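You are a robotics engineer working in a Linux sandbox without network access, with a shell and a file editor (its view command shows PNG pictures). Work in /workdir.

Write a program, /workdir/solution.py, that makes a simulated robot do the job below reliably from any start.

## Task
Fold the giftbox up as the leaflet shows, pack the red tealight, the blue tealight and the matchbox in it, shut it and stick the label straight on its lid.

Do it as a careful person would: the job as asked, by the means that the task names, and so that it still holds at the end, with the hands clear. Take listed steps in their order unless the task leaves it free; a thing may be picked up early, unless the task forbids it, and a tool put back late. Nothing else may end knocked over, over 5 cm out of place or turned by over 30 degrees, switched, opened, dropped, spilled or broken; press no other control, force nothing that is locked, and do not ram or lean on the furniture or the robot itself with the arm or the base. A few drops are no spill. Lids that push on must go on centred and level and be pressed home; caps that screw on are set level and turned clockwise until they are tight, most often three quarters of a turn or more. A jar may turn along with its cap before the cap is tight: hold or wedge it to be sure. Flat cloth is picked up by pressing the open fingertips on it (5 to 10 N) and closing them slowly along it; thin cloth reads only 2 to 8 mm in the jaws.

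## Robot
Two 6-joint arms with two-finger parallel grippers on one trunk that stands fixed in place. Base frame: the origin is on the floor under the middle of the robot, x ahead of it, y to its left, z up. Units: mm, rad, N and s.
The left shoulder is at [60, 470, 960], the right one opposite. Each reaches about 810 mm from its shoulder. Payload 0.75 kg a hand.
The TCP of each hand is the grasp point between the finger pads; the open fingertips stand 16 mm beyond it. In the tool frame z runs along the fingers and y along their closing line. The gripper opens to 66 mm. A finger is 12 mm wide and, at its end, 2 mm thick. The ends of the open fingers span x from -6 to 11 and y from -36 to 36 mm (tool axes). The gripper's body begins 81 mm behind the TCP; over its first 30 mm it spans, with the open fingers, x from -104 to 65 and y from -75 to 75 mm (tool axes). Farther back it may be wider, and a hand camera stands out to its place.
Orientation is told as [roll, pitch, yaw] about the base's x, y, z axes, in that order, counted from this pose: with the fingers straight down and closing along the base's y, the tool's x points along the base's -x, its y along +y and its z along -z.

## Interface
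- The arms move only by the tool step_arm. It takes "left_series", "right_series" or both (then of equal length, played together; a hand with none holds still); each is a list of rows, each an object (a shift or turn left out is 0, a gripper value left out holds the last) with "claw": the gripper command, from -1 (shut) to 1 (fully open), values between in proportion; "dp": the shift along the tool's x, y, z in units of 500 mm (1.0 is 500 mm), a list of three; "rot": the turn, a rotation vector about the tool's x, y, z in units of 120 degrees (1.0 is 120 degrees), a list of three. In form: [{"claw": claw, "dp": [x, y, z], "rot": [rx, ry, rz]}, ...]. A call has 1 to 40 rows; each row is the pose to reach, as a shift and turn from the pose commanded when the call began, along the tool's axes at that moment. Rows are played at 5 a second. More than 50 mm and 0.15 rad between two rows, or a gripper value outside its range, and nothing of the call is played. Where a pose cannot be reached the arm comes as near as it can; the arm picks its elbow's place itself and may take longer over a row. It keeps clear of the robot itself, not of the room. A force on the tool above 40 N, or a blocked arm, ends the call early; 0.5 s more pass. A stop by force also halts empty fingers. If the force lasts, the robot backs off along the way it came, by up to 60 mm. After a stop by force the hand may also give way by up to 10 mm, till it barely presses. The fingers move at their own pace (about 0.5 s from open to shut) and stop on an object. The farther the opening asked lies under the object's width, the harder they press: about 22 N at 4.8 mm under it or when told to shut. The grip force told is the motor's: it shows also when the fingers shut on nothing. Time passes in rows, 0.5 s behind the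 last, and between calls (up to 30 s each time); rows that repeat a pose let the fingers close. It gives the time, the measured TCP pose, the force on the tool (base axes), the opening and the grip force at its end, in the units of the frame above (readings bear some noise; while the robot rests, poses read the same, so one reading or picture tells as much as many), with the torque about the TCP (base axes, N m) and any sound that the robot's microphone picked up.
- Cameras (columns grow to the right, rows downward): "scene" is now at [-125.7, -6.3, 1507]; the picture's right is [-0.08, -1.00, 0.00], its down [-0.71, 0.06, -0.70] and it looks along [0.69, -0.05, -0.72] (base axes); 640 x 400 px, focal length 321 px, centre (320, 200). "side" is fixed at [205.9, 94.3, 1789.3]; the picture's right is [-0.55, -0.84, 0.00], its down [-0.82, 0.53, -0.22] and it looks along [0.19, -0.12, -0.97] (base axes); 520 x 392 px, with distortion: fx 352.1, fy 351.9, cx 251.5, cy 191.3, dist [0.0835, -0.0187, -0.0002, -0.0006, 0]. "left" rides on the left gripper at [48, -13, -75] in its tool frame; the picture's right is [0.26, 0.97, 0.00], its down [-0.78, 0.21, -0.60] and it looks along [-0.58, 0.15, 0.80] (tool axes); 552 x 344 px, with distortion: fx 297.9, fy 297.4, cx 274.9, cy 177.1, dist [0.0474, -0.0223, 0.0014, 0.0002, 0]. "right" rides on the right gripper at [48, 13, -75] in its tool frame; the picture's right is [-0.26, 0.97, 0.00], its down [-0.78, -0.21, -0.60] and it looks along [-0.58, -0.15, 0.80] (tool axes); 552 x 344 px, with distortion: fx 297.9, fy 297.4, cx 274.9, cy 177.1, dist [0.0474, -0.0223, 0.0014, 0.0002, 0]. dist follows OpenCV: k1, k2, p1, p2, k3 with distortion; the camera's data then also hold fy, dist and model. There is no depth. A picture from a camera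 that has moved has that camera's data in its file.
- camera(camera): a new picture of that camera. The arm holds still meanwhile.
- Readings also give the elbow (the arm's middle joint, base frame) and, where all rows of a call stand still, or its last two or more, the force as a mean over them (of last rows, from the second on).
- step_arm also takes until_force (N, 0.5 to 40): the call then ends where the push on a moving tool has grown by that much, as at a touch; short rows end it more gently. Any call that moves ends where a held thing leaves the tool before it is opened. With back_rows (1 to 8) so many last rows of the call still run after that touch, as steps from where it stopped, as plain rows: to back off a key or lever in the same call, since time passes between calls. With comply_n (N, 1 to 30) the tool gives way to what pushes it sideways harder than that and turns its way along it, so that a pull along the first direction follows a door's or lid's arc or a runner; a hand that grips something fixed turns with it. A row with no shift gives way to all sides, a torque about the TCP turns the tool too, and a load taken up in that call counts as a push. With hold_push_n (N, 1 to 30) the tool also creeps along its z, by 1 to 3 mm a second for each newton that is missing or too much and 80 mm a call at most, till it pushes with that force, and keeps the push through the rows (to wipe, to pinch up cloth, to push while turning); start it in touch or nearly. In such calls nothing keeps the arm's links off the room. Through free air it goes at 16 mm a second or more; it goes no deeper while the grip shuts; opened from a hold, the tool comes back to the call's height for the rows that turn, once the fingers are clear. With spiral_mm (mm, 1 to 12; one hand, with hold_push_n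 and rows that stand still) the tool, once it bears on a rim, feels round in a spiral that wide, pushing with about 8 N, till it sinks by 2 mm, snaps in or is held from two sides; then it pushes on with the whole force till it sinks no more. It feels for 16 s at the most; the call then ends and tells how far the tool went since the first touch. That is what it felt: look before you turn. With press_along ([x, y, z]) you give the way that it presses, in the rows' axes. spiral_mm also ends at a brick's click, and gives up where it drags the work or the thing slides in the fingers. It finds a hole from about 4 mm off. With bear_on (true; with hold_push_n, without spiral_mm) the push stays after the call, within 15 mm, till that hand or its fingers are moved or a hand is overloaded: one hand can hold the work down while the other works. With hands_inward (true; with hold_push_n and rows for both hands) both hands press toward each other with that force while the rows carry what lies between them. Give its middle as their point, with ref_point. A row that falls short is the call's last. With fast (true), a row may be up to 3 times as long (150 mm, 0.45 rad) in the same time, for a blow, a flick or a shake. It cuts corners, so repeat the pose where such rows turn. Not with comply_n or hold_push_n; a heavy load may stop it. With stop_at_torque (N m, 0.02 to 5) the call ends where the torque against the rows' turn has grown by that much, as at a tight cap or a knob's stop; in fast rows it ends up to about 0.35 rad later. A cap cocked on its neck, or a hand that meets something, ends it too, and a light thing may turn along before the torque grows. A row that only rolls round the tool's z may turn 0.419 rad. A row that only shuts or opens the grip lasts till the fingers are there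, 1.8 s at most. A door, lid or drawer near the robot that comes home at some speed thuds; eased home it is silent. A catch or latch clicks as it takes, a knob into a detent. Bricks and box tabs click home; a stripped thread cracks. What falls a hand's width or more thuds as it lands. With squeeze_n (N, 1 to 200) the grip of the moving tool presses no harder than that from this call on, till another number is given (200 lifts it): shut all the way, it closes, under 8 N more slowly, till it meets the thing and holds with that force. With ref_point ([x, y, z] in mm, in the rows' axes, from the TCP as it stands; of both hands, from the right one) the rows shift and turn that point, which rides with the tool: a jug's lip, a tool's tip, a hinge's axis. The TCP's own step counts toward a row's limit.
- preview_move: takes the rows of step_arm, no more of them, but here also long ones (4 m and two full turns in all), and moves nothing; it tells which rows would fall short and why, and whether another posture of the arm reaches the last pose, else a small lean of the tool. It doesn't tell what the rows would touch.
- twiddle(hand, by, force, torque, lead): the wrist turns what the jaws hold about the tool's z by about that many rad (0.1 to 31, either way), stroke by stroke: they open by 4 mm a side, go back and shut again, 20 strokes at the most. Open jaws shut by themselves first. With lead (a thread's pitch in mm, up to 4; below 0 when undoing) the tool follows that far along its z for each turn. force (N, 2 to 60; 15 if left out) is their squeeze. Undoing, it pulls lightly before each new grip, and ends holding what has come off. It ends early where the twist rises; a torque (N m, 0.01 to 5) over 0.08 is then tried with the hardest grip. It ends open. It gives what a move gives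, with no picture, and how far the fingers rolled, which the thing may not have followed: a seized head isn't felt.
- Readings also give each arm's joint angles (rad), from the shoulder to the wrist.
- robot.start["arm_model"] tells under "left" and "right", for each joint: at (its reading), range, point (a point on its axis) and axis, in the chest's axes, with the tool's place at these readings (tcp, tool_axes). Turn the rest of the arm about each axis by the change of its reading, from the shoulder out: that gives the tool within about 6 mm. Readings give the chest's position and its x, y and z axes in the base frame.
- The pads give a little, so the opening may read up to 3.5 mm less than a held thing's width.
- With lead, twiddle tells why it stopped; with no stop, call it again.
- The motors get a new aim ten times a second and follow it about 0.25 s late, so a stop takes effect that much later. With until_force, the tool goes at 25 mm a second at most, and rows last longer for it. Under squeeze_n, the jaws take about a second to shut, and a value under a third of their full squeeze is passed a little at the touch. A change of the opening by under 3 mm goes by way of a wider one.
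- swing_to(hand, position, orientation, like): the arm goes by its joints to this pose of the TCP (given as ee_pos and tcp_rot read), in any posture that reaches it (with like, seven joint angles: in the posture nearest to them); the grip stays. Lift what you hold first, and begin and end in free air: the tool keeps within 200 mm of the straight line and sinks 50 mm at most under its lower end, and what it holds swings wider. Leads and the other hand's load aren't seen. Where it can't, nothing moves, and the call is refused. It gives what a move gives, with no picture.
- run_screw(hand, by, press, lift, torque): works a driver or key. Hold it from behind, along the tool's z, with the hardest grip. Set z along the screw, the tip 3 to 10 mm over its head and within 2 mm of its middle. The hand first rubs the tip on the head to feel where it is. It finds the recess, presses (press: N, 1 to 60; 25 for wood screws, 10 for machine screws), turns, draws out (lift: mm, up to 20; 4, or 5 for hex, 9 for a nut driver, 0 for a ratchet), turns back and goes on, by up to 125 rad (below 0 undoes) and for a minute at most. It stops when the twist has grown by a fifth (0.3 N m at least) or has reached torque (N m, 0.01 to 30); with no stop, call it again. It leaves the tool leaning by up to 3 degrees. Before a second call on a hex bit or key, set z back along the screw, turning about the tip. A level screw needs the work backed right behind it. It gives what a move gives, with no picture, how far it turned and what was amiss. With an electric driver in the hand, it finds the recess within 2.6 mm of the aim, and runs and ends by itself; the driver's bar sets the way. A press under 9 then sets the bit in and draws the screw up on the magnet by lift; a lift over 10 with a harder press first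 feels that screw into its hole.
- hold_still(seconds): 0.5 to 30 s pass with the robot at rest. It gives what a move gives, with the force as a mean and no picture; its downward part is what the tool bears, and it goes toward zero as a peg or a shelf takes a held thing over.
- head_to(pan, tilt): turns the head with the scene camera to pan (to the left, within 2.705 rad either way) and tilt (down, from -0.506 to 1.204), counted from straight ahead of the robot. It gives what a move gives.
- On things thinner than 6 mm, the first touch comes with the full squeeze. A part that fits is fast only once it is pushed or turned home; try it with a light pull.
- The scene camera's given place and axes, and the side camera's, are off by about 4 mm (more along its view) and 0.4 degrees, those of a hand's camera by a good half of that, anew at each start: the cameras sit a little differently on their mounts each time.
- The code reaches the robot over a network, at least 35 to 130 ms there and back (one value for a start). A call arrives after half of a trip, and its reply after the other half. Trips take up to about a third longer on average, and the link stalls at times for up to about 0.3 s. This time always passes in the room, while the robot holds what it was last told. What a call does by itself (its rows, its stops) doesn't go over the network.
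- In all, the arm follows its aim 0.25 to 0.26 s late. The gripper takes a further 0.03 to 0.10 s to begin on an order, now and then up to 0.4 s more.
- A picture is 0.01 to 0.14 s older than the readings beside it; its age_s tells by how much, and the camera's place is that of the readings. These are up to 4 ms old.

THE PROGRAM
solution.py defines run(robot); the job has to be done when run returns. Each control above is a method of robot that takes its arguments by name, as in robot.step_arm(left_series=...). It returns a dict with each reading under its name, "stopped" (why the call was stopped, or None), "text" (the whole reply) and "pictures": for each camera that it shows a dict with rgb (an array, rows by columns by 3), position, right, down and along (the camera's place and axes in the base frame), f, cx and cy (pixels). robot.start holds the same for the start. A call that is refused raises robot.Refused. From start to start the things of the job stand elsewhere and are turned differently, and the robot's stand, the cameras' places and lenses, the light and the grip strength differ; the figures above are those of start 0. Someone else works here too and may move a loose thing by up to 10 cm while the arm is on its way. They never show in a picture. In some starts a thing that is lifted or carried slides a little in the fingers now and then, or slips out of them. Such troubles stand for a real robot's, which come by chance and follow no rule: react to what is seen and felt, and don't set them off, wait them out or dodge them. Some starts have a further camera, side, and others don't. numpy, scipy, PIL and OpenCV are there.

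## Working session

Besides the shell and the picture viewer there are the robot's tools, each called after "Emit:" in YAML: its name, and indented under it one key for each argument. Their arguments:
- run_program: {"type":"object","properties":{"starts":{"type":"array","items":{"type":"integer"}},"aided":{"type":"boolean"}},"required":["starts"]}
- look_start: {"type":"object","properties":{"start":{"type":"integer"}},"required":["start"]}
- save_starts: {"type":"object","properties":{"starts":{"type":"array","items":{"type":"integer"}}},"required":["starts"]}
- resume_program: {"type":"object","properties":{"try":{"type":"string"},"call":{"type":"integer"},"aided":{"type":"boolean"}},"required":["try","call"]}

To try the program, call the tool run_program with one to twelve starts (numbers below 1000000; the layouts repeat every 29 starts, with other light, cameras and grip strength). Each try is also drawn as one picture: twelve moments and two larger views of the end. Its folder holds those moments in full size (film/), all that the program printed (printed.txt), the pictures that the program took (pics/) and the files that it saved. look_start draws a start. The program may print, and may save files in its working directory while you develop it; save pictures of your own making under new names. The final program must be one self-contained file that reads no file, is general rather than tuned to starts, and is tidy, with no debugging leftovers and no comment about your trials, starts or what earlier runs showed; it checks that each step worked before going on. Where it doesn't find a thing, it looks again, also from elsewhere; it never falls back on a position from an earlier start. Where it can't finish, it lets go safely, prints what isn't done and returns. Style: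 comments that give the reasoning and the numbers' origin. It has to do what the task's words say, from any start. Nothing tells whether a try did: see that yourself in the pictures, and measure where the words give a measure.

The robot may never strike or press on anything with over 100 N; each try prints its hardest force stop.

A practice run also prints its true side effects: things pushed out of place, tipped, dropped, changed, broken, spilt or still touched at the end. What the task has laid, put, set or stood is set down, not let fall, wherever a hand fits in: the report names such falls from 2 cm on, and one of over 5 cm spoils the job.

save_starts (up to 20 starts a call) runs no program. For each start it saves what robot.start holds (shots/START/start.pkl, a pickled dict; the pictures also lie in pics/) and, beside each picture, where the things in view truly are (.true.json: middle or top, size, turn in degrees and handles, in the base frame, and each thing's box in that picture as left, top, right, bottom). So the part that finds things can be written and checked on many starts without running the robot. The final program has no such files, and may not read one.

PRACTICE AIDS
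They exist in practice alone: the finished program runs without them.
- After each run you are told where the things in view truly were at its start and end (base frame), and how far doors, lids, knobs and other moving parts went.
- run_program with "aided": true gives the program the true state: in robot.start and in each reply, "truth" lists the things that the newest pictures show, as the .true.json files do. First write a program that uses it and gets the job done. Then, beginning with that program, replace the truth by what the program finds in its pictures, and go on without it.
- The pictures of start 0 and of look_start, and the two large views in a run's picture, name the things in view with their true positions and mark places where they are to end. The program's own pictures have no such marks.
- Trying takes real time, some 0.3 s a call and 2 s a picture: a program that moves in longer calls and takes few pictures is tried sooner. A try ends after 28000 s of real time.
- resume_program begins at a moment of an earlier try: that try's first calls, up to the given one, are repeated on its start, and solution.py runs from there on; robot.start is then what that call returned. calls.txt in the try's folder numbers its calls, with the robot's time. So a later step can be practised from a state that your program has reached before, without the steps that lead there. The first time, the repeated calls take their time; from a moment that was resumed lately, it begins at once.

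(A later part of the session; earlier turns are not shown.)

```bash
cd /workdir/dev; cat p9_*.py; cat dv.py; cat f1.py
```

```text
# ---------------------------------------------------------------- folding the tray

def arc(start, end, step=8):
    """Angles from after `start` up to `end`."""
    return np.linspace(start, end, int(abs(end - start) / step) + 2)[1:]


def flap_angles(side, outer, bend, share=0.8):
    """A side flap with its outer wall at `outer`; `share` of the `bend` after it is in the top crease."""
    top = min(share * bend, 90)
    return {("outer", side): outer, ("top", side): top, ("inner", side): bend - top}


def flap_pose(side, outer, bend, share=0.8):
    return panel_poses(flap_angles(side, outer, bend, share))["inner", side]


def jaws_at(side, point, lean, skew=0, spin=0, width=0, finger=0, depth=0):
    """The pose for jaws that close across a side wall.

    The hand leans outward by `lean` and toward the front by `skew`. `point` (outward, Y, Z) is
    taken by the lower corner of the outer (1) or inner (-1) finger's pad, `depth` from its end.
    """
    R = ry(side * lean * DEG) @ rx(skew * DEG) @ orient(0, 0, side * spin)
    corner = -np.sign(R[2, 0]) * min(4.7, abs(skew))
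    on_pad = TIP + [corner, finger * np.sign(side * R[0, 1]) * width / 2, -depth]
    return frame(R, np.multiply(point, [side, 1, 1]) - R @ on_pad)


def flap_end(side, outer, bend, share=0.8):
    """How far out and how high the end of a side flap is."""
    x, _, z = apply(flap_pose(side, outer, bend, share), [side * 215, 0, 0])
    return side * x, z


def flap_grip(side, outer, bend, skew, y, spin=0, out=0):
    """The pose that pinches a flap's inner wall in its middle, or lies `out` mm short of that."""
    P = flap_pose(side, outer, bend)
    R = ry(side * (90 - outer - bend) * DEG) @ rx(skew * DEG) @ orient(0, 0, spin)
    return frame(R, apply(P, [side * 192, y, CARD / 2]) - R @ [4.5, 0, 12 + out])


def rolled(angle, y, T, lift=0):
    """T turned about the crease that runs along X at y, and lifted off the table a little."""
    pivot, R = np.array([0, y, CARD / 2]), rx(angle * DEG)
    return frame(R, pivot + R @ ([0, 0, lift] - pivot)) @ T


class Stroke:
    """A finger that pushes a panel round a crease.

    `spot` is where it touches, on the flat blank, and `leans` tells the hand's lean at some angles;
    a lean may be followed by how far the finger has slid from the spot by then, inward and toward
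    the front. The leans are those that keep the hand farthest from the box, the table and the
    joints' limits.
    """

    def __init__(self, side, crease, panel, spot, leans, opening=0, finger=0):
        self.side, self.hand = side, side_hand(side)
        self.crease, self.panel, self.spot, self.leans = crease, panel, (side * spot[0], spot[1]), leans
        self.opening, self.finger = opening, side * finger

    def key(self, box, angle, off=0, push=0):
        P = panel_poses({**box.angles, self.crease: angle})[self.panel]
        *lean, inward, forward = np.r_[lean_at(self.leans, angle), 0, 0][:5]
        spot = (self.spot[0] - self.side * inward, self.spot[1] - forward)
        T = touch(P, self.panel, spot, mirrored(lean, self.side), self.opening, self.finger)
        return shifted(T, -off * P[:3, 2]), self.opening, push * P[:3, 2]


FRONT_STROKE = Stroke(-1, "front", "front", (35, -84),
                      {22: (13, -22, 93), 50: (17, -15, 93), 75: (20, -12, 92), 100: (20, -10, 92)}, 34, 1)
BACK_STROKE = Stroke(-1, "back", "tuck", (88, 195), {
    21: (58, -6, 88, 0, 0), 42: (60, -6, 78, 4, 0), 60: (58, 10, 70, 11, 0), 90: (35, 15, 65, 16, 0),
    120: (15, 5, 65, 16, 0), 136: (15, 5, 65, 16, 10), 146: (15, 5, 65, 16, 88)})
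EAR_LEANS = {"back ear": {0: (38, 15, 1), 35: (40, -8, 2), 70: (17, -11, 2), 105: (5, -21, -19), 142: (7, -31, -29)},
             "front ear": {0: (3, -17, 134), 50: (10, -12, 142), 100: (22, -4, 149), 142: (19, 3, 153)}}


class Folder(Worker):
    """Folds the blank into a tray.

    A crease springs back to about 0.6 of the angle that it was held at, once it has had some
    15 s to set, so whatever is to stand upright by itself is first bent to about 145 degrees.
    """

    def do(self, hand, keys, speed=60, **options):
        """Move through keys in box axes: (pose, opening) or (pose, opening, push)."""
        B = self.box.frame
        return self.move({hand: [(B @ key[0], claw_for(key[1]), B[:3, :3] @ key[2] if key[2:] else None)
                                 for key in keys]}, speed, **options)

    def here(self, hand):
        """The pose that a hand was last sent to, in box axes."""
        return inverse(self.box.frame) @ self.arms[hand].goal

    def approach(self, hand, T, opening, coming_from):
        """To T (box axes), with the last bit from the given offset, and exactly."""
        self.travel(hand, self.box.frame @ shifted(T, coming_from), claw_for(opening))
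        self.do(hand, [(T, opening)], 120, free=True)
        self.settle(hand)

    def withdraw(self, hand, *ways, opening=None, speed=100):
        T, opening = self.here(hand), 33 * (self.arms[hand].claw + 1) if opening is None else opening
        self.do(hand, [(T, opening)] + [(shifted(T, way), opening) for way in ways], speed)

    def wait(self, seconds):
        self.call("hold_still", seconds=seconds)

    def pin(self, hand, spot, lean, force=25):
        """Hold the card down with the shut fingertips; 25 N keep it from sliding under a stroke."""
        T = tip_at((*spot, 4), mirrored(lean, MIRROR[hand]))
        self.approach(hand, shifted(T, [0, 0, 6]), 0, [0, 0, 12])
        self.do(hand, [(T, 0), (T, 0, [0, 0, -force])], 30)

    def unpin(self, hand):
        self.withdraw(hand, [0, 0, 18], speed=60)

    def sweep(self, stroke, start, end, speed=90, push=0):
        self.do(stroke.hand, [stroke.key(self.box, angle, push=push) for angle in arc(start, end, 5)], speed)
        self.box[stroke.crease] = end

    def set_folds(self, angles):
        for name, angle in angles.items():
            self.box[name] = angle

    def pinch(self, hand, T):
        """Slide the jaws along the card that lies between them to T, and shut them."""
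        self.do(hand, [(self.here(hand), 14)] * 3 + [(T, 14)], 100)
        self.settle(hand, 1.5, 2)
        self.do(hand, [(T, 0)] * 3)

    def crease_flap(self, side, y=0, skew=0):
        """Bend a flat side flap up at the crease on top of its outer wall.

        A finger that presses against the flap's end carries it up by friction, and the flap stays
        high enough for the 2 mm fingertip to get under it. Then that finger bends the inner wall
        up while the other holds the outer wall down, so that the right crease breaks.
        """
        hand, inward = side_hand(side), np.array([-side, 0, 0])

        def key(x, z, lean, press=0, down=0):
            return jaws_at(side, (x, y, z), lean, width=66, finger=1), 66, press * inward - [0, 0, down]

        self.approach(hand, key(220, 10, 12)[0], 66, [0, 0, 30])
        self.do(hand, [key(220, 1, 12), key(220, 1, 12, 0, 4), key(213, 1, 12, 2, 4), key(213, 1, 12, 6, 3),
                       key(213, 1, 12, 6, 3), key(213, 7, 12, 6), key(213, 7, 12), key(222, 7, 12)], 20)
        self.do(hand, [key(222, 7, 30), key(221, 1, 30), key(220, 1, 30, 0, 3)])
        self.do(hand, [key(208, 1, 30, 2, 3)], 20)
        self.note("under")
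        keys = []
        for outer, bend, depth, width in ((7, 6, 8, 56), (13, 11, 8, 46), (18, 18, 10, 38)):
            x, z = flap_end(side, outer, bend, 0.5)
            keys.append((jaws_at(side, (x, y, z), 30, width=width, finger=1, depth=depth), width))
        self.do(hand, keys, 40)
        self.note("lifted")
        self.do(hand, [(jaws_at(side, (x, y, z), lean, share * skew, width=width, finger=1), width)
                       for x, z, lean, width, share in ((190, 22, 30, 32, 0), (178, 4, 30, 29, 0),
                                                        (174, 2.5, 15, 24, 0.3), (171, 2.5, 0, 20, 1))], 50)
        self.set_folds(flap_angles(side, 0, 80))
        self.note("creased")

    def take_handle(self):
        """The left flap, bent up and pinched, is the handle by which the blank is moved and tilted."""
        self.pin(RIGHT, (20, 0), (25, 0, 0))
        self.crease_flap(-1)
        self.pinch(LEFT, flap_grip(-1, 0, 85, -15, 15))
        self.note("handle")
        self.unpin(RIGHT)

    def drag(self, place):
        grip = self.here(LEFT)
        self.box.place[:] = place
        self.do(LEFT, [(grip, 0)], 50)
        self.note("dragged")

    def break_wall_creases(self):
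        """No finger gets under the long walls. So each is held down while the rest is tilted up round it."""
        grip = self.here(LEFT)

        def tilt(start, end, y, lift=0):
            self.do(LEFT, [(rolled(angle, y, grip, lift), 0) for angle in arc(start, end)], 80)

        self.pin(RIGHT, (50, -75), (5, -10, 0))
        tilt(0, 52, -46, 2)
        self.wait(8)
        self.note("front tilt")
        tilt(52, 28, -46)
        self.unpin(RIGHT)
        tilt(28, 0, -46)
        self.box["front"] = 26
        self.look()
        self.pin(RIGHT, (85, 78), (37, 10, 10))
        grip = flap_grip(-1, 0, 85, 42, -15)
        self.pinch(LEFT, grip)
        tilt(0, -62, 46, 2)
        self.wait(15)
        self.note("back tilt")
        tilt(-62, -36, 46)
        self.withdraw(RIGHT, [8, 0, 15], [90, 0, 90])
        tilt(-36, 0, 46)
        self.box["back"] = 34
        self.look()
        self.pin(RIGHT, (42, 18), (20, 0, -40))
        self.do(LEFT, [(self.here(LEFT), 66)] * 3)
        self.withdraw(LEFT, [-10, 0, 0], [-10, 0, 50])
        self.set_folds(flap_angles(-1, 0, 50))
        self.look()

    def raise_front(self):
        stroke, start = FRONT_STROKE, self.box["front"] - 2
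        self.approach(LEFT, shifted(stroke.key(self.box, start)[0], [0, -6, 0]), stroke.opening, [0, 0, 25])
        self.sweep(stroke, start - 1, start, 30)
        self.sweep(stroke, start, 160, 70, push=2.3)
        self.wait(25)
        self.note("front held")
        self.sweep(stroke, 160, 78)
        self.withdraw(LEFT, [0, 0, 40])
        self.box["front"] = 92
        self.look()

    def raise_back(self):
        """The lid is the lever. It will swing over the floor, so the blank is held by its right flap.

        Left alone, the blank would tip over onto its lid: one hand always holds it down.
        """
        self.pin(LEFT, (-90, 5), (20, 0, 0), 15)
        self.unpin(RIGHT)
        self.pin(RIGHT, (190, 0), (20, 0, 60), 28)
        self.unpin(LEFT)
        self.look()
        stroke, start = BACK_STROKE, max(21, self.box["back"] - 6)
        self.approach(LEFT, stroke.key(self.box, start)[0], 0, [-70, 0, 0])
        self.note("under")
        self.sweep(stroke, start, 157)
        self.wait(25)
        self.note("back held")
        self.sweep(stroke, 157, 78)
        self.withdraw(LEFT, [-10, 15, 30])
        self.box["back"] = 91
        self.unpin(RIGHT)
        self.look()

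    def hold_floor(self, side):
        """The hand that is not working on this side holds the floor down from the other end."""
        self.rest(side_hand(side))
        self.pin(side_hand(-side), (-side * 72, 8), (0, -20, 180))
        self.look()

    def fold_ear(self, name, side):
        stroke = Stroke(side, (name, side), (name, side), (146, 67 if name == "back ear" else -67), EAR_LEANS[name])
        self.approach(stroke.hand, stroke.key(self.box, 0, off=8)[0], 0, [side * 25, 0, 15])
        self.sweep(stroke, 0, 142, 80)
        self.wait(10)
        self.sweep(stroke, 142, 65)
        self.withdraw(stroke.hand, [side * 15, 0, 50])
        self.box[name, side] = 86
        self.look()

    def right_walls(self, side):
        """Folding the ears pushes the long walls outward; a short push sets them upright again."""
        for stroke, way in ((Stroke(side, "front", "front", (85, -84), {0: (0, -15, 30)}), [0, -5, 40]),
                            (Stroke(side, "back", ("wing", side), (136, 150), {0: (45, -5, 30)}), [side * 40, 0, 10])):
            self.approach(stroke.hand, stroke.key(self.box, 70)[0], 0, way)
            self.sweep(stroke, 70, 96, 60)
            self.sweep(stroke, 96, 76, 60)
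            self.withdraw(stroke.hand, way)
            self.box[stroke.crease] = 89
        self.look()

    def crease_right_flap(self):
        self.crease_flap(1, -24, 17)
        self.wait(10)
        self.withdraw(RIGHT, [10, -8, 30], [20, -15, 60])
        self.set_folds(flap_angles(1, 0, 40))
        self.look()

    def raise_outer(self, side):
        """Push the creased inner wall upright, pinch it, and with it break the outer wall's crease."""
        hand, bend = side_hand(side), self.box["top", side] + self.box["inner", side]

        def pad(outer, bend, width):
            # The pad is too grippy to slide on the flap's end, so it follows the end's arc.
            x, z = flap_end(side, outer, bend)
            return jaws_at(side, (x, -20, z), 3, 10, 180, width, 1, 10), width

        def grip(outer, bend, opening=0, out=0):
            return flap_grip(side, outer, bend, 10, -20, 180, out), opening

        self.approach(hand, shifted(pad(self.box["outer", side], bend, 40)[0], [side * 8, 0, 0]), 40, [0, 0, 25])
        self.do(hand, [pad(self.box["outer", side], bend, 40)] + [pad(3, angle, 24) for angle in arc(bend, 82)], 50)
        self.note("upright")
        self.pinch(hand, grip(3, 85)[0])
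        self.note("pinched")
        self.do(hand, [grip(20, 70), grip(40, 55), grip(58, 44), grip(72, 34)])
        self.wait(6)
        self.note("raised")
        self.do(hand, [grip(58, 40), grip(45, 43)] + [grip(45, 43, 24)] * 3 + [grip(45, 43, 24, 40)])
        self.set_folds(flap_angles(side, 42, 40))
        self.look()

    def lock_side(self, side):
        """Roll the inner wall over the ears and squeeze it against the outer wall until its tab locks.

        The inner finger does the pushing, first with its back, then with its end, last with its
        pad, while the outer finger keeps the outer wall upright.
        """
        hand = side_hand(side)
        outer, bend = self.box["outer", side], self.box["top", side] + self.box["inner", side]

        def key(outer, bend, reach, lean, width=None, off=0):
            x, _, z = apply(flap_pose(side, outer, bend, 0.9), [side * (168 + reach), 0, -off])
            width = width or (117.5 - side * x) / np.cos(lean * DEG)
            return jaws_at(side, (side * x, -10, z), lean, 13 - 0.25 * lean, 180 - lean, width, -1), width

        self.approach(hand, key(outer, bend, 34, 20, 56, 14)[0], 56, [side * 12, 0, 12])
        self.do(hand, [key(outer + (80 - outer) * min(1, 1.15 * u), bend + (100 - bend) * u ** 1.5, 34, 20, 56)
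                       for u in (0.3, 0.6, 0.8, 1)])
        self.note("pushed")
        self.do(hand, [key(90, 90, 26, 20)], 30)
        self.note("straddled")
        self.do(hand, [key(90, bend, reach, lean) for bend, reach, lean in (
            (105, 26, 18), (120, 26, 15), (135, 27, 12), (150, 29, 8), (165, 32, 4), (173, 35, 2), (180, 39, 0))], 25)
        self.note("down")
        T = self.here(hand)
        self.do(hand, [(T, 3.5)] * 15)
        self.note("squeezed")
        self.do(hand, [(T, 20)] * 4)
        self.withdraw(hand, [0, -25, 70])
        self.set_folds(flap_angles(side, 90, 180))
        self.look()


import pickle, time, sys, types
np.set_printoptions(linewidth=200,suppress=True,precision=1)
SHORT={'giftbox ':'','right ':'R','left ':'L',' wall':'','outer':'out','inner':'in','front':'f','back':'b',' ear':'ear','lid wing':'wing',' flap':''}
def short(n):
    for a,b in SHORT.items(): n=n.replace(a,b)
    return n
TN={'f':'front','b':'back','lid':'lid','tuck':'tuck'}
for _s,_c in((-1,'L'),(1,'R')):
    TN.update({_c+'out':('outer',_s),_c+'wall top':('top',_s),_c+'top':('top',_s),_c+'in':('inner',_s),_c+'fear':('front ear',_s),_c+'bear':('back ear',_s),_c+'wing':('wing',_s)})
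TOP=[c for c in(globals().get(n) for n in('Job','Labeller','Closer','Packer','Folder')) if c][0]
class Dev(TOP):
    tol=22; use_truth=True; pictures=('scene',); quiet=False; keep=None
    def __init__(s,robot):
        s.n=0; s.truth={}; s.shown={}; s.offset=np.zeros(3); s.worst={}; s.absorb(robot.start); super().__init__(robot)
    def absorb(s,r):
        for t in r.get('truth',[]): s.truth[short(t['name'])]=dict(t,n=s.n)
    def call(s,name,**k):
        r=super().call(name,**k); s.n+=1; s.absorb(r)
        if name=='camera': pickle.dump(dict(cam=k['camera'],pic=r['pictures'][k['camera']],arms=s.arms,head=s.head_error,truth=s.truth,box=s.box,offset=s.offset),open('view_%03d.pkl'%s.n,'wb'))
        if r['stopped']: print('   STOP',s.n,r['stopped'][:110])
        for l in r['text'].split('\n'):
            if l.split(':')[0].replace('left_','').replace('right_','') not in('time_s','ee_pos','tcp_rot','contact_force','torque','opening','grasp_force','joint angles','elbow','chest position','chest axes','head pan, tilt','mean force','taken','stops so far') and 'joints allow' not in l and not l.startswith('stopped'): print('   TEXT',s.n,l[:160])
        return r
    def play(s,paths,*a,**k):
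        s.last=list(paths); return super().play(paths,*a,**k)
    def pic(s,*cams):
        for c in cams: s.call('camera',camera=c)
    def tplace(s):
        t=s.truth['giftbox']; return np.r_[t['centre'][:2],t['yaw']*DEG]+s.offset
    def tfolds(s,age=1):
        o={n:s.truth[k]['now'] for k,n in TN.items() if k in s.truth and s.truth[k]['n']>=s.n-age}
        for c in 'LR':
            for k,n,y in((c+'bear','back',46),(c+'fear','front',-46)):
                if TN[k] in o and n not in o and 'pivot' in s.truth[k]:
                    ax=np.array(s.truth[k]['axis']); o[n]=np.degrees(np.arctan2(abs(ax[2]),np.sign(y)*ax[0]*np.sign(ax[2])))
            k=c+'wall top' if c+'wall top' in s.truth else c+'top'; n=TN[c+'out']
            if TN[k] in o and n not in o and 'pivot' in s.truth[k]:
                t=s.truth['giftbox']; p=rz(-t['yaw']*DEG)@(np.array(s.truth[k]['pivot'])-[*t['centre'][:2],749]); o[n]=np.degrees(np.arctan2(p[2],abs(p[0])-116))
        return o
    def changes(s):
        o=[]
        for k,t in s.truth.items():
            if 'now' in t and abs(t['now']-s.shown.get(k,0))>1.5: o.append('%s %.0f'%(k.replace('wall ',''),t['now'])); s.shown[k]=t['now']
        if 'giftbox' in s.truth and s.box is not None:
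            d=s.tplace()-s.box.place; d=np.r_[rz(-s.box.place[2])[:2,:2]@d[:2],(d[2]/DEG+180)%360-180]; t=s.truth['giftbox']
            if abs(d).max()>1.2 or t['tilt']: o.append('box off %s t%s'%(d,t['tilt']))
        return ', '.join(sorted(o))
    def note(s,*w,hands=None):
        o='%d %s t%.0f '%(s.n,' '.join(map(str,w)),s.reply['time_s']); B=np.eye(4) if s.box is None else s.box.frame
        for h in hands or getattr(s,'last',[]):
            a=s.arms[h]; o+='%s e%s F%s o%.1f '%(h[0],B[:3,:3].T@-s.miss(h),np.round(B[:3,:3].T@a.force).astype(int),a.opening)
        print(o,'|',s.changes())
    def look(s,*a,**k):
        if not s.use_truth: return s.real_look(*a,**k)
        s.pic(*s.pictures); s.note('look:',sys._getframe(1).f_code.co_name,hands=[])
        F=s.tfolds(len(s.pictures)); bad={n:round(a) for n,a in F.items() if abs(a-s.box[n])>s.tol and (n in('front','back','lid') or 'ear' in n[0] or n[0]=='outer')}
        far=np.abs(s.tplace()-s.box.place)[:2].max()>15
        s.box.place[:]=s.tplace(); s.set_folds(F)
        if bad or far: print('BAD',bad); s.save(); raise SystemExit
    def save(s,name='state'):
        d={k:v for k,v in s.__dict__.items() if k not in('robot','log','reply') and not callable(v)}
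        pickle.dump(d,open('%s_%d.pkl'%(name,s.n),'wb')); print('SAVED',name,s.n)
    def load(s,path):
        s.__dict__.update(pickle.load(open('/workdir/runs/'+path,'rb')))
        for a in s.arms.values(): a.band=np.clip(a.band,.6*a.BAND,1.5*a.BAND)
        return s
    def true_things(g):
        T=g.truth; d=np.r_[g.offset[:2],0]
        if 'label' in T: g.room.solids['feeder']=d+apply(frame(rz(T['label']['yaw']*DEG),(*T['label']['centre'][:2],MAT)),np.vstack([shell((-60,60),(-7,111),(0,75)),shell((-38,38),(-31,0),(70,77))]))
        for k in('red tealight','blue tealight','matchbox'):
            if k in T: g.room.solids[k]=d+shell((-25,25),(-25,25),(0,22))+[*T[k]['centre'][:2],MAT]
def gaps(g,hand,T,o,angles,name=None):
    out={}; P=panel_poses(angles,g.box.frame); C={n:apply(P[n],PANEL_POINTS[n]) for n in P}
    C['other']=g.room.obstacles(hand,box=False,without=list(g.room.solids)); C.update(g.room.solids)
    for n,p in C.items():
        p=((p-T[:3,3])@T[:3,:3]).astype(np.float32); p=p[(np.abs(p-[-20,0,-100])<[115,100,140]).all(1)]
        if len(p): out[n]=min(body_distance(hand,p).min(),99 if name and n in name else finger_distance(p,o).min())-1
    pts=apply(T,hand_shell(hand,o)); out['deck']=np.max(pts[:,::2]-DECK,axis=1).min()-10; out['mat']=pts[:,2].min()-MAT
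    out['strain']=10-10*strain(g.arms[hand],T)
    return out
def overlay(model,view,reach=3,S=1.0,flip=False):
    im=cv2.resize(view.rgb.clip(0,255).astype(np.uint8)[:,:,::-1],None,fx=S,fy=S,interpolation=cv2.INTER_CUBIC)
    _,_,uv,_,backed=model.edges(view); m=model.match(view,reach); ok=(m.weight>0)&(abs(m.misses(model.poses()))<1.5)
    for p,b,o,e in zip(uv,backed,ok,m.expected):
        c=(128,128,128) if not e else ((255,255,0) if b else (0,255,255)) if o else ((255,0,0) if b else (0,0,255))
        cv2.circle(im,tuple(np.round(((p+.5)*S-.5)*8).astype(int)),8,c,-1,cv2.LINE_AA,3)
    return im[::-1,::-1].copy() if flip else im
def tile(ims,cols,out='/workdir/pics/a.png'):
    H=max(i.shape[0] for i in ims);W=max(i.shape[1] for i in ims); M=np.zeros((H*((len(ims)+cols-1)//cols),W*cols,3),np.uint8)
    for k,i in enumerate(ims): M[k//cols*H:k//cols*H+i.shape[0],k%cols*W:k%cols*W+i.shape[1]]=i
    cv2.imwrite(out,M)
_cm=camera_mount
def camera_mount(hand,reply): return _cm(hand,reply) if hand in reply['pictures'] else None
_m=types.ModuleType('devsol'); sys.modules['devsol']=_m
for _k,_v in list(globals().items()):
    if isinstance(_v,type) and _v.__module__==globals().get('__name__','builtins'): _v.__module__='devsol'; setattr(_m,_k,_v)
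def run(robot):
    g=Dev(robot).load('070_start13/state_104.pkl'); g.pictures=('scene','left','right')
    g.raise_front(); g.save(); g.raise_back(); g.save()
    for side in(-1,1):
        g.hold_floor(side)
        g.fold_ear('back ear',side); g.fold_ear('front ear',side); g.save()
        if side<0: g.unpin(RIGHT)
    g.right_walls(1)
    g.crease_right_flap(); g.raise_outer(1); g.save()
    g.lock_side(1); g.save()
    g.unpin(LEFT); g.hold_floor(-1)
    g.raise_outer(-1); g.save(); g.lock_side(-1); g.save()
```

```bash
cd /workdir/dev; cat p1_*.py p2_*.py p3_*.py p4_*.py p5_*.py
```

```text
import cv2
import numpy as np
from scipy import ndimage
from scipy.spatial import ConvexHull
from scipy.spatial.transform import Rotation

DEG = np.pi / 180
LEFT, RIGHT = "left", "right"
HANDS = (LEFT, RIGHT)


# ---------------------------------------------------------------- rigid motions

def turn(v):
    """Rotation matrix of a rotation vector."""
    return cv2.Rodrigues(np.asarray(v, float))[0]


def turn_of(R):
    """Rotation vector of a rotation matrix."""
    return Rotation.from_matrix(R).as_rotvec()


def rx(a):
    c, s = np.cos(a), np.sin(a)
    return np.array([[1, 0, 0], [0, c, -s], [0, s, c]])


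def ry(a):
    c, s = np.cos(a), np.sin(a)
    return np.array([[c, 0, s], [0, 1, 0], [-s, 0, c]])


def rz(a):
    c, s = np.cos(a), np.sin(a)
    return np.array([[c, -s, 0], [s, c, 0], [0, 0, 1]])


def frame(R=None, p=(0, 0, 0)):
    """4 x 4 pose from axes and origin."""
    T = np.eye(4)
    if R is not None:
        T[:3, :3] = R
    T[:3, 3] = p
    return T


def inverse(T):
    return frame(T[:3, :3].T, -T[:3, :3].T @ T[:3, 3])


def apply(T, points):
    return np.asarray(points, float) @ T[:3, :3].T + T[:3, 3]


def shifted(T, d):
    return frame(T[:3, :3], T[:3, 3] + d)


def unit(v):
    v = np.asarray(v, float)
    return v / np.linalg.norm(v)


# ---------------------------------------------------------------- the arms' geometry
# Link lengths and joint directions are those of robot.start["arm_model"].

DOWN = np.diag([-1.0, 1.0, -1.0])        # tool axes at roll = pitch = yaw = 0
FLANGE = np.array([[0, 0, 1.0], [0, 1, 0], [-1, 0, 0]])
MIRROR = {LEFT: -1, RIGHT: 1}            # the left arm counts joints 1, 4 and 6 the other way
UPPER_ARM = np.array([60.0, 0, 300])
FOREARM, WRIST_TO_TCP = 300.0, 199.7
JOINT_MIN = np.array([-3.05, -1.81, 0.04, -3.05, -1.83, -3.05])
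JOINT_MAX = np.array([3.05, 1.22, 3.10, 3.05, 2.19, 3.05])


def shoulder(hand):
    return np.array([60.0, -470.0 * MIRROR[hand], 960.0])


def links(hand, q):
    """Elbow, wrist, the six joint axes and the tool's axes at the joint angles q."""
    s = MIRROR[hand]
    R = rz(s * q[0]) @ ry(q[1])
    elbow = shoulder(hand) + R @ UPPER_ARM
    R = R @ ry(q[2] - np.pi / 2)
    wrist = elbow + FOREARM * R[:, 0]
    axes = [np.array([0, 0, s]), R[:, 1], R[:, 1], s * R[:, 0]]
    R = R @ rx(s * q[3]) @ ry(q[4])
    axes += [R[:, 1], s * R[:, 0]]
    return elbow, wrist, np.array(axes), R @ rx(s * q[5]) @ FLANGE


def forward(hand, q):
    _, wrist, _, R = links(hand, q)
    return frame(R, wrist + WRIST_TO_TCP * R[:, 2])


def joints_for(hand, T):
    """Joint angles (elbow up, wrist bent down) for a tool pose; stretched out if it is too far."""
    s = MIRROR[hand]
    w = T[:3, 3] - WRIST_TO_TCP * T[:3, 2] - shoulder(hand)
    heading, r = np.arctan2(w[1], w[0]), np.hypot(w[0], w[1])
    d, upper = np.hypot(r, w[2]), np.linalg.norm(UPPER_ARM)
    rise = np.arctan2(w[2], r) + np.arccos(min(1, (upper ** 2 + d ** 2 - FOREARM ** 2) / (2 * upper * d)))
    q2 = np.pi / 2 - rise - np.arctan2(UPPER_ARM[0], UPPER_ARM[2])
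    slope = np.arctan2(w[2] - upper * np.sin(rise), r - upper * np.cos(rise))
    M = (rz(heading) @ ry(-slope)).T @ T[:3, :3] @ FLANGE.T
    return np.array([s * heading, q2, np.pi / 2 - slope - q2, s * np.arctan2(M[1, 0], -M[2, 0]),
                     np.arccos(np.clip(M[0, 0], -1, 1)), s * np.arctan2(M[0, 1], M[0, 2])])


def gravity_torque(hand, q):
    """Torque (N m) of the arm's own weight at each joint, from rough link masses (kg)."""
    elbow, wrist, axes, R = links(hand, q)
    base = shoulder(hand)
    masses = np.array([0.8, 0.32, 0.41, 0.12, 0.6])
    centres = np.array([base + 0.7 * (elbow - base), elbow + 0.35 * (wrist - elbow),
                        elbow + 0.87 * (wrist - elbow), wrist + 45 * R[:, 2],
                        wrist + 105 * R[:, 2] - 12 * R[:, 0]])
    torque = np.zeros(6)
    for j, pivot in ((1, base), (2, elbow), (3, wrist), (4, wrist), (5, wrist)):
        lever = masses[j - 1:] @ (centres[j - 1:] - pivot)
        torque[j] = 9.81e-3 * (lever[0] * axes[j, 1] - lever[1] * axes[j, 0])
    return torque


# ---------------------------------------------------------------- true poses and motion

TIP = np.array([3.8, 0.0, 16.0])         # middle of the shut fingertips' end, in tool axes


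class Arm:
    """One arm: where it truly is, and what to command so that it truly gets somewhere.

    `error` says how the real arm differs from its readings: six joint zeros (rad), the shift
    (mm) and tilt (rad) of its foot, and the turn and shift of the camera on its mount.
    SPREAD is the size to expect of each.
    The motors lag their command by a sag under gravity and by a band of friction against the
    way they last moved; both are added to the command, and trimmed from what is read.
    """

    SPREAD = np.r_[[3 * DEG] * 6, [10] * 3, [0.4 * DEG] * 2, [0.25 * DEG] * 3, 1.5, 1.5, 3.5]
    SAG = np.array([0, 0.16, 0.16, 0.8, 0.35, 0]) * DEG          # per N m
    GIVE = np.array([0.5, 0.15, 0.15, 0.65, 0.2, 1.5]) * DEG   # per N m of a load on the tool
    BAND = np.array([0.29, 0.62, 0.40, 0.10, 0.10, 0.22]) * DEG
    REVERSAL = 0.08 * DEG                # travel over which the friction is taken to turn round

    def __init__(self, hand):
        self.hand = hand
        self.error = np.zeros(len(self.SPREAD))
        self.mount = None                # the camera's nominal pose in tool axes
        self.band = self.BAND.copy()
        self.trim = np.zeros(6)
        self.drag = np.zeros(6)          # -1 to 1: which way each joint was last driven
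        self.q = self.read = self.command = self.goal = None
        self.adrift = True               # the commanded pose is known only roughly
        self.opening, self.claw = 66.0, 1.0
        self.force, self.push = np.zeros(3), np.zeros(3)

    def take(self, reply):
        axes = Rotation.from_euler("xyz", reply[self.hand + "_tcp_rot"]).as_matrix() @ DOWN
        self.read = frame(axes, reply[self.hand + "_ee_pos"])
        self.q = joints_for(self.hand, self.read)
        self.opening = reply[self.hand + "_opening"]
        self.force = np.array(reply.get(self.hand + "_mean force", reply[self.hand + "_contact_force"]))

    @property
    def foot(self):
        R, base = turn([*self.error[9:11], 0]), shoulder(self.hand)
        return frame(R, base - R @ base + self.error[6:9])

    def pose_at(self, q):
        return self.foot @ forward(self.hand, q + self.error[:6])

    @property
    def pose(self):
        return self.pose_at(self.q)

    def camera_at(self, q):
        return self.pose_at(q) @ self.mount @ frame(turn(self.error[11:14]), self.error[14:17])

    def reading_for(self, T):
        """The joint readings at which the tool truly has the pose T."""
        return joints_for(self.hand, inverse(self.foot) @ T) - self.error[:6]

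    def command_for(self, q, push=(0, 0, 0)):
        """The pose to command so that the joints read q while the fingertips push with `push` (N)."""
        elbow, wrist, axes, R = links(self.hand, q)
        levers = wrist + (WRIST_TO_TCP + TIP[2]) * R[:, 2] - np.array([shoulder(self.hand)] * 2 + [elbow] + [wrist] * 3)
        torque = np.cross(axes, levers) @ np.asarray(push, float) / 1000
        return forward(self.hand, q - self.SAG * gravity_torque(self.hand, q) + self.GIVE * torque
                       + self.trim + self.band * self.drag)

    def commands(self, path, boost=0):
        """The commands that take the tool through a path of (true pose, claw, push)."""
        commands, before = [], self.q
        for T, _, push in path:
            q = self.reading_for(T)
            self.drag = np.clip(self.drag + (q - before) / self.REVERSAL, -1, 1)
            before = q
            commands.append(self.command_for(q + boost, push))
        return commands

    def row(self, command, claw):
        step = inverse(self.command) @ command
        return {"dp": (step[:3, 3] / 500).tolist(), "rot": (turn_of(step[:3, :3]) / (120 * DEG)).tolist(),
                "claw": float(claw)}

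    def learn(self, moved):
        """After a move through free air, put a little of what is left over into trim and band.

        A joint scatters by 0.2 degrees from move to move. Far more means that the robot has
        changed the commanded pose by itself, as it does after an overload.
        """
        miss = self.reading_for(self.goal) - self.q
        if np.abs(miss * [1, 1, 1, 0.6, 0.8, 0.5]).max() > 0.85 * DEG:
            self.adrift = True
        elif not self.adrift:
            sure = (np.abs(moved) > 0.3 * DEG) & (np.abs(self.drag) > 0.99) & (moved * self.drag > 0)
            self.trim += 0.1 * miss * sure
            self.band = np.clip(self.band + 0.08 * miss * self.drag * sure, 0.6 * self.BAND, 1.5 * self.BAND)


def rows_between(A, B, speed, most=0.12):
    """Rows needed from A to B. A row lasts 0.2 s; a turn counts like the way of the wrist, 200 mm away."""
    way = np.linalg.norm(apply(B, TIP) - apply(A, TIP))
    angle = np.linalg.norm(turn_of(A[:3, :3].T @ B[:3, :3]))
    return max(1, int(np.ceil(max(max(way, 200 * angle) / (0.2 * speed), angle / most) - 1e-6)))


def blend(A, B, share):
    """The pose that far from A to B, with the fingertips on a straight line."""
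    R = A[:3, :3] @ turn(share * turn_of(A[:3, :3].T @ B[:3, :3]))
    return frame(R, (1 - share) * apply(A, TIP) + share * apply(B, TIP) - R @ TIP)


class Rig:
    """The robot, moved by true tool poses."""

    def __init__(self, robot):
        self.robot = robot
        self.arms = {hand: Arm(hand) for hand in HANDS}
        self.heard = ""
        self.take(robot.start)
        for arm in self.arms.values():
            arm.command, arm.goal = arm.read, arm.pose
            arm.mount = camera_mount(arm.hand, robot.start)

    def take(self, reply):
        self.reply = reply
        self.heard += reply["text"]
        for arm in self.arms.values():
            arm.take(reply)

    def call(self, name, **arguments):
        reply = getattr(self.robot, name)(**arguments)
        if "left_ee_pos" in reply:
            self.take(reply)
        return reply

    def swing(self, hand, T):
        """Go by the joints to T. Afterwards the commanded pose is known exactly."""
        arm = self.arms[hand]
        q = arm.reading_for(T)
        arm.drag = np.sign(q - arm.q)
        command = arm.command_for(q)
        self.call("swing_to", hand=hand, position=command[:3, 3].tolist(), like=np.insert(q, 2, 0).tolist(),
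                  orientation=Rotation.from_matrix(command[:3, :3] @ DOWN).as_euler("xyz").tolist())
        arm.command, arm.goal, arm.push, arm.adrift = command, T, np.zeros(3), False

    def play(self, paths, free=False, boost=0, **options):
        """Play paths of (pose, claw, push) for one hand or both. Returns why it stopped early, or None."""
        arms, length = [self.arms[hand] for hand in paths], max(len(path) for path in paths.values())
        paths = [path + [path[-1]] * (length - len(path)) for path in paths.values()]
        before, rows = [arm.q for arm in arms], [[(arm.command, arm.claw) for arm in arms]]
        for commands, keys in zip(zip(*[arm.commands(path, boost) for arm, path in zip(arms, paths)]), zip(*paths)):
            last = rows[-1]
            parts = max(rows_between(A, B, 230, 0.14) for (A, _), B in zip(last, commands))
            rows += [[(blend(A, B, (k + 1) / parts), key[1]) for (A, _), B, key in zip(last, commands, keys)]
                     for k in range(parts)]
        for chunk in np.array_split(np.arange(1, len(rows)), (len(rows) + 38) // 40):
            reply = self.call("step_arm", **options, **{arm.hand + "_series": [arm.row(*rows[k][n]) for k in chunk]
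                                                        for n, arm in enumerate(arms)})
            for arm, (command, claw) in zip(arms, rows[chunk[-1]]):
                arm.command, arm.claw = command, claw
            stopped = reply["stopped"] or ("out of reach" if "out of reach" in reply["text"] else None)
            if stopped:
                for arm in arms:
                    # The command now lies somewhere in the friction band round the place reached.
                    arm.drag, arm.push = np.zeros(6), np.zeros(3)
                    arm.command, arm.goal, arm.adrift = arm.command_for(arm.q), arm.pose, True
                return stopped
        for arm, path, q in zip(arms, paths, before):
            arm.goal, _, arm.push = path[-1]
            if free:
                arm.learn(arm.q - q)
        return None

    def move(self, keys, speed=150, free=False, **options):
        """keys: for each hand that moves, its keys. Both hands pass their n-th keys together.

        A key is a pose, (pose, claw) or (pose, claw, push); a claw of None stays as it is.
        """
        paths = {hand: [] for hand in keys}
        state = {hand: (self.arms[hand].goal, self.arms[hand].claw, self.arms[hand].push) for hand in keys}
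        for n in range(max(len(k) for k in keys.values())):
            legs = {}
            for hand, its in keys.items():
                key = its[min(n, len(its) - 1)]
                B, claw, push = ((key if isinstance(key, tuple) else (key,)) + (None, None))[:3]
                legs[hand] = (B, state[hand][1] if claw is None else claw, np.zeros(3) if push is None else push)
            count = max(rows_between(state[hand][0], legs[hand][0], speed) for hand in keys)
            for hand, (B, to, harder) in legs.items():
                A, claw, push = state[hand]
                paths[hand] += [(blend(A, B, t), claw + (to - claw) * t, push + (harder - push) * t)
                                for t in np.arange(1, count + 1) / count]
            state = legs
        return self.play(paths, free, **options)

    def miss(self, hand):
        arm = self.arms[hand]
        return apply(arm.goal, TIP) - apply(arm.pose, TIP)

    def settle(self, hand, within=1.2, tries=3):
        """In free air: nudge until the fingertips are within so many mm of their goal."""
        arm, boost = self.arms[hand], np.zeros(6)
        if arm.adrift:
            self.swing(hand, arm.goal)
        for _ in range(tries):
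            if np.linalg.norm(self.miss(hand)) <= within:
                return
            gap = arm.reading_for(arm.goal) - arm.q
            # A joint that stuck although it was driven that way needs a little more.
            boost = np.where(gap * arm.drag > 0, boost + 0.7 * np.clip(gap, -0.5 * DEG, 0.5 * DEG), 0)
            arm.drag = np.zeros(6)
            self.play({hand: [(arm.goal, arm.claw, np.zeros(3))] * 2}, boost=boost)


# ---------------------------------------------------------------- the box's geometry
# Box axes: X to the right, Y toward the lid, Z up, from the middle of the floor panel, on the mat.
# Outlines and creases (mm) are measured on the flat blank. The card is 2 mm thick and folds about
# its middle; a positive angle folds a panel toward the side that lies up.

CARD = 2.0


def both_sides(half):
    return half + [(-x, y) for x, y in half[::-1]]


def blank_panels():
    """name: (the panel it hangs on, a point of its crease, the way it points from there, outline)."""
    ear = [(113.5, 48), (151, 48), (155.5, 52), (155.5, 75.5), (132, 90.2), (113.5, 91.5)]
    panels = {
        "floor": (None, (0, 0), (0, 1), both_sides([(116, -46), (116, 46)])),
        "front": ("floor", (0, -46), (0, -1), both_sides([(113.3, -46), (113.3, -93)])),
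        "back": ("floor", (0, 46), (0, 1), both_sides([(113.3, 46), (113.3, 93)])),
        "lid": ("back", (0, 92.5), (0, 1), both_sides([(108, 92.5), (108, 183)])),
        "tuck": ("lid", (0, 183), (0, 1), both_sides([(104, 183), (104, 207), (101, 214), (97, 219.5),
                                                      (92, 223), (85, 225)]))}
    for s in (-1, 1):
        for name, parent, x, outline in (
                ("outer", "floor", 116, [(116, -47), (163, -47), (163, 47), (116, 47)]),
                ("top", ("outer", s), 163, [(163, -44), (168, -44), (168, 44), (163, 44)]),
                ("inner", ("top", s), 168, [(168, -44), (213.4, -40.8), (213.4, 40.8), (168, 44)]),
                ("front ear", "front", 113.5, [(x, -y) for x, y in ear]),
                ("back ear", "back", 113.5, ear),
                ("wing", "lid", 107.5, [(107.5, 95), (118, 98), (128, 105.5), (137.5, 117), (147, 133.5),
                                        (147, 165), (107.5, 178.8)])):
            panels[name, s] = (parent, (s * x, 0), (s, 0), [(s * x, y) for x, y in outline])
    return panels


PANELS = blank_panels()


def panel_poses(angles, box=np.eye(4)):
    """For each panel, the motion that takes it from the flat blank to these angles (degrees)."""
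    poses = {}
    for name, (parent, point, way, _) in PANELS.items():
        pivot = np.array([*point, CARD / 2])
        R = turn(angles.get(name, 0) * DEG * np.array([way[1], -way[0], 0.0]))
        poses[name] = (box if parent is None else poses[parent]) @ frame(R, pivot - R @ pivot)
    return poses


def along_outline(outline, step):
    """Points at most `step` apart round an outline."""
    corners = np.array(outline, float)
    return np.vstack([np.linspace(a, b, int(np.ceil(np.linalg.norm(b - a) / step)), endpoint=False)
                      for a, b in zip(corners, np.roll(corners, -1, 0))])


def panel_points(outline, step=7.0):
    """Points in a panel's middle plane: close together on its rim, a grid within."""
    corners = np.array(outline, np.float32)
    low, high = corners.min(0), corners.max(0)
    grid = [(x, y) for x in np.arange(low[0] + step / 2, high[0], step) for y in np.arange(low[1] + step / 2, high[1], step)
            if cv2.pointPolygonTest(corners, (float(x), float(y)), True) > 2]
    flat = np.vstack([along_outline(outline, 3.0), np.reshape(grid, (-1, 2))])
    return np.c_[flat, np.full(len(flat), CARD / 2)]


PANEL_POINTS = {name: panel_points(panel[3]) for name, panel in PANELS.items()}


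# ---------------------------------------------------------------- the hand's geometry
# Convex parts in tool axes (mm), from the robot's description and the hand's look in the cameras.

def block(xs, ys, zs):
    return np.array([(x, y, z) for x in xs for y in ys for z in zs], float)


class Convex:
    def __init__(self, corners):
        self.corners = np.asarray(corners, float)
        self.planes = np.unique(ConvexHull(self.corners).equations.round(5), axis=0).astype(np.float32)

    def distance(self, points):
        """How far points lie outside (never more than truly); below zero inside."""
        return (self.planes[:, :3] @ points.T + self.planes[:, 3:]).max(0)


# The finger on the +y side when shut, by its cross-sections; the other is its mirror image.
FINGER = Convex(np.vstack([block((-1, 8.5), (0, 2), [16]), block((-19, 19), (3.5, 22), [-35]),
                           block((-28, 28), (5, 26), [-55, -80])]))
BODY = {hand: [Convex(block((-30, 30), (-76, 76), (-103, -77))),                    # the fingers' rail
               Convex(block((-35, 32), (-38, 38), (-215, -100))),                   # motor and wrist
               Convex(block((-112, -25), (-28, 28), (-143, -96))),                  # the big camera
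               Convex(block((25, 67), 13 * MIRROR[hand] + np.array([-13, 13]), (-98, -72)))]
        for hand in HANDS}


def finger_distance(points, opening):
    folded = points.copy()
    folded[:, 1] = np.abs(folded[:, 1]) - opening / 2
    return FINGER.distance(folded)


def body_distance(hand, points):
    return np.min([part.distance(points) for part in BODY[hand]], 0)


def hand_corners(hand, opening):
    finger = FINGER.corners + [0, opening / 2, 0]
    return np.vstack([finger, finger * [1, -1, 1]] + [part.corners for part in BODY[hand]])


# ---------------------------------------------------------------- placing a finger on a panel

def orient(lean_x, lean_y, spin):
    """Tool axes in box axes: the hand leans toward +X and +Y and is spun about itself (degrees).

    With no spin the jaws close along X and the big camera is on the side of the lid.
    """
    return turn(np.array([-lean_y, lean_x, 0.0]) * DEG) @ rz(spin * DEG) @ np.array([[0, -1, 0], [-1, 0, 0], [0, 0, -1.0]])


def lean_of(R):
    """The inverse of orient."""
    tilt = np.cross([0, 0, 1], -R[:, 2])
    tilt *= np.arccos(np.clip(-R[2, 2], -1, 1)) / max(np.linalg.norm(tilt), 1e-9)
    rest = turn(-tilt) @ R @ orient(0, 0, 0).T
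    return np.array([tilt[1], -tilt[0], np.arctan2(rest[1, 0], rest[0, 0])]) / DEG


def tip_of(opening=0, finger=0):
    """Middle of the end of the finger on the tool's +y (1) or -y (-1) side, or of both (0)."""
    return TIP + [0, finger * (opening / 2 + 1), 0]


def tip_at(point, lean, opening=0, finger=0):
    R = orient(*lean)
    return frame(R, np.asarray(point, float) - R @ tip_of(opening, finger))


def claw_for(opening):
    return opening / 33 - 1                  # the jaws open to 66 mm


def touch(pose, name, spot, lean, opening=0, finger=0, side=-1):
    """The tool pose at which a finger just touches a panel near `spot` (a point of the flat blank).

    `side` is -1 for the face that lay on the mat, 1 for the other. The fingers are wedges, so the
    flank may meet the panel's rim before the end meets its face.
    """
    away = side * pose[:3, 2]
    T = tip_at(apply(pose, [*spot, CARD / 2 + side]), lean, opening, finger)
    way = T[:3, :3].T @ away
    back = 4.5 * abs(way[0]) + (1 if finger else 2) * abs(way[1])       # half the size of the end
    rim = along_outline(PANELS[name][3], 2.0)
    rim = apply(inverse(T) @ pose, np.c_[rim, np.full(len(rim), CARD / 2 + side)])
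    for s in (finger,) if finger else (-1, 1):
        rate = -FINGER.planes[:, :3] @ (way * [1, s, 1]) + 1e-6
        reach = -(FINGER.planes[:, :3] @ (rim * [1, s, 1] - [0, opening / 2, 0]).T + FINGER.planes[:, 3:]) / rate[:, None]
        leaves, enters = reach[rate > 0].min(0), reach[rate < 0].max(0)
        back = max(back, leaves[leaves > enters].max(initial=0))
    return shifted(T, away * back)


def lean_at(leans, angle):
    """The lean at an angle of a stroke, from a table {angle: lean}."""
    return np.array([np.interp(angle, list(leans), column) for column in zip(*leans.values())])
```

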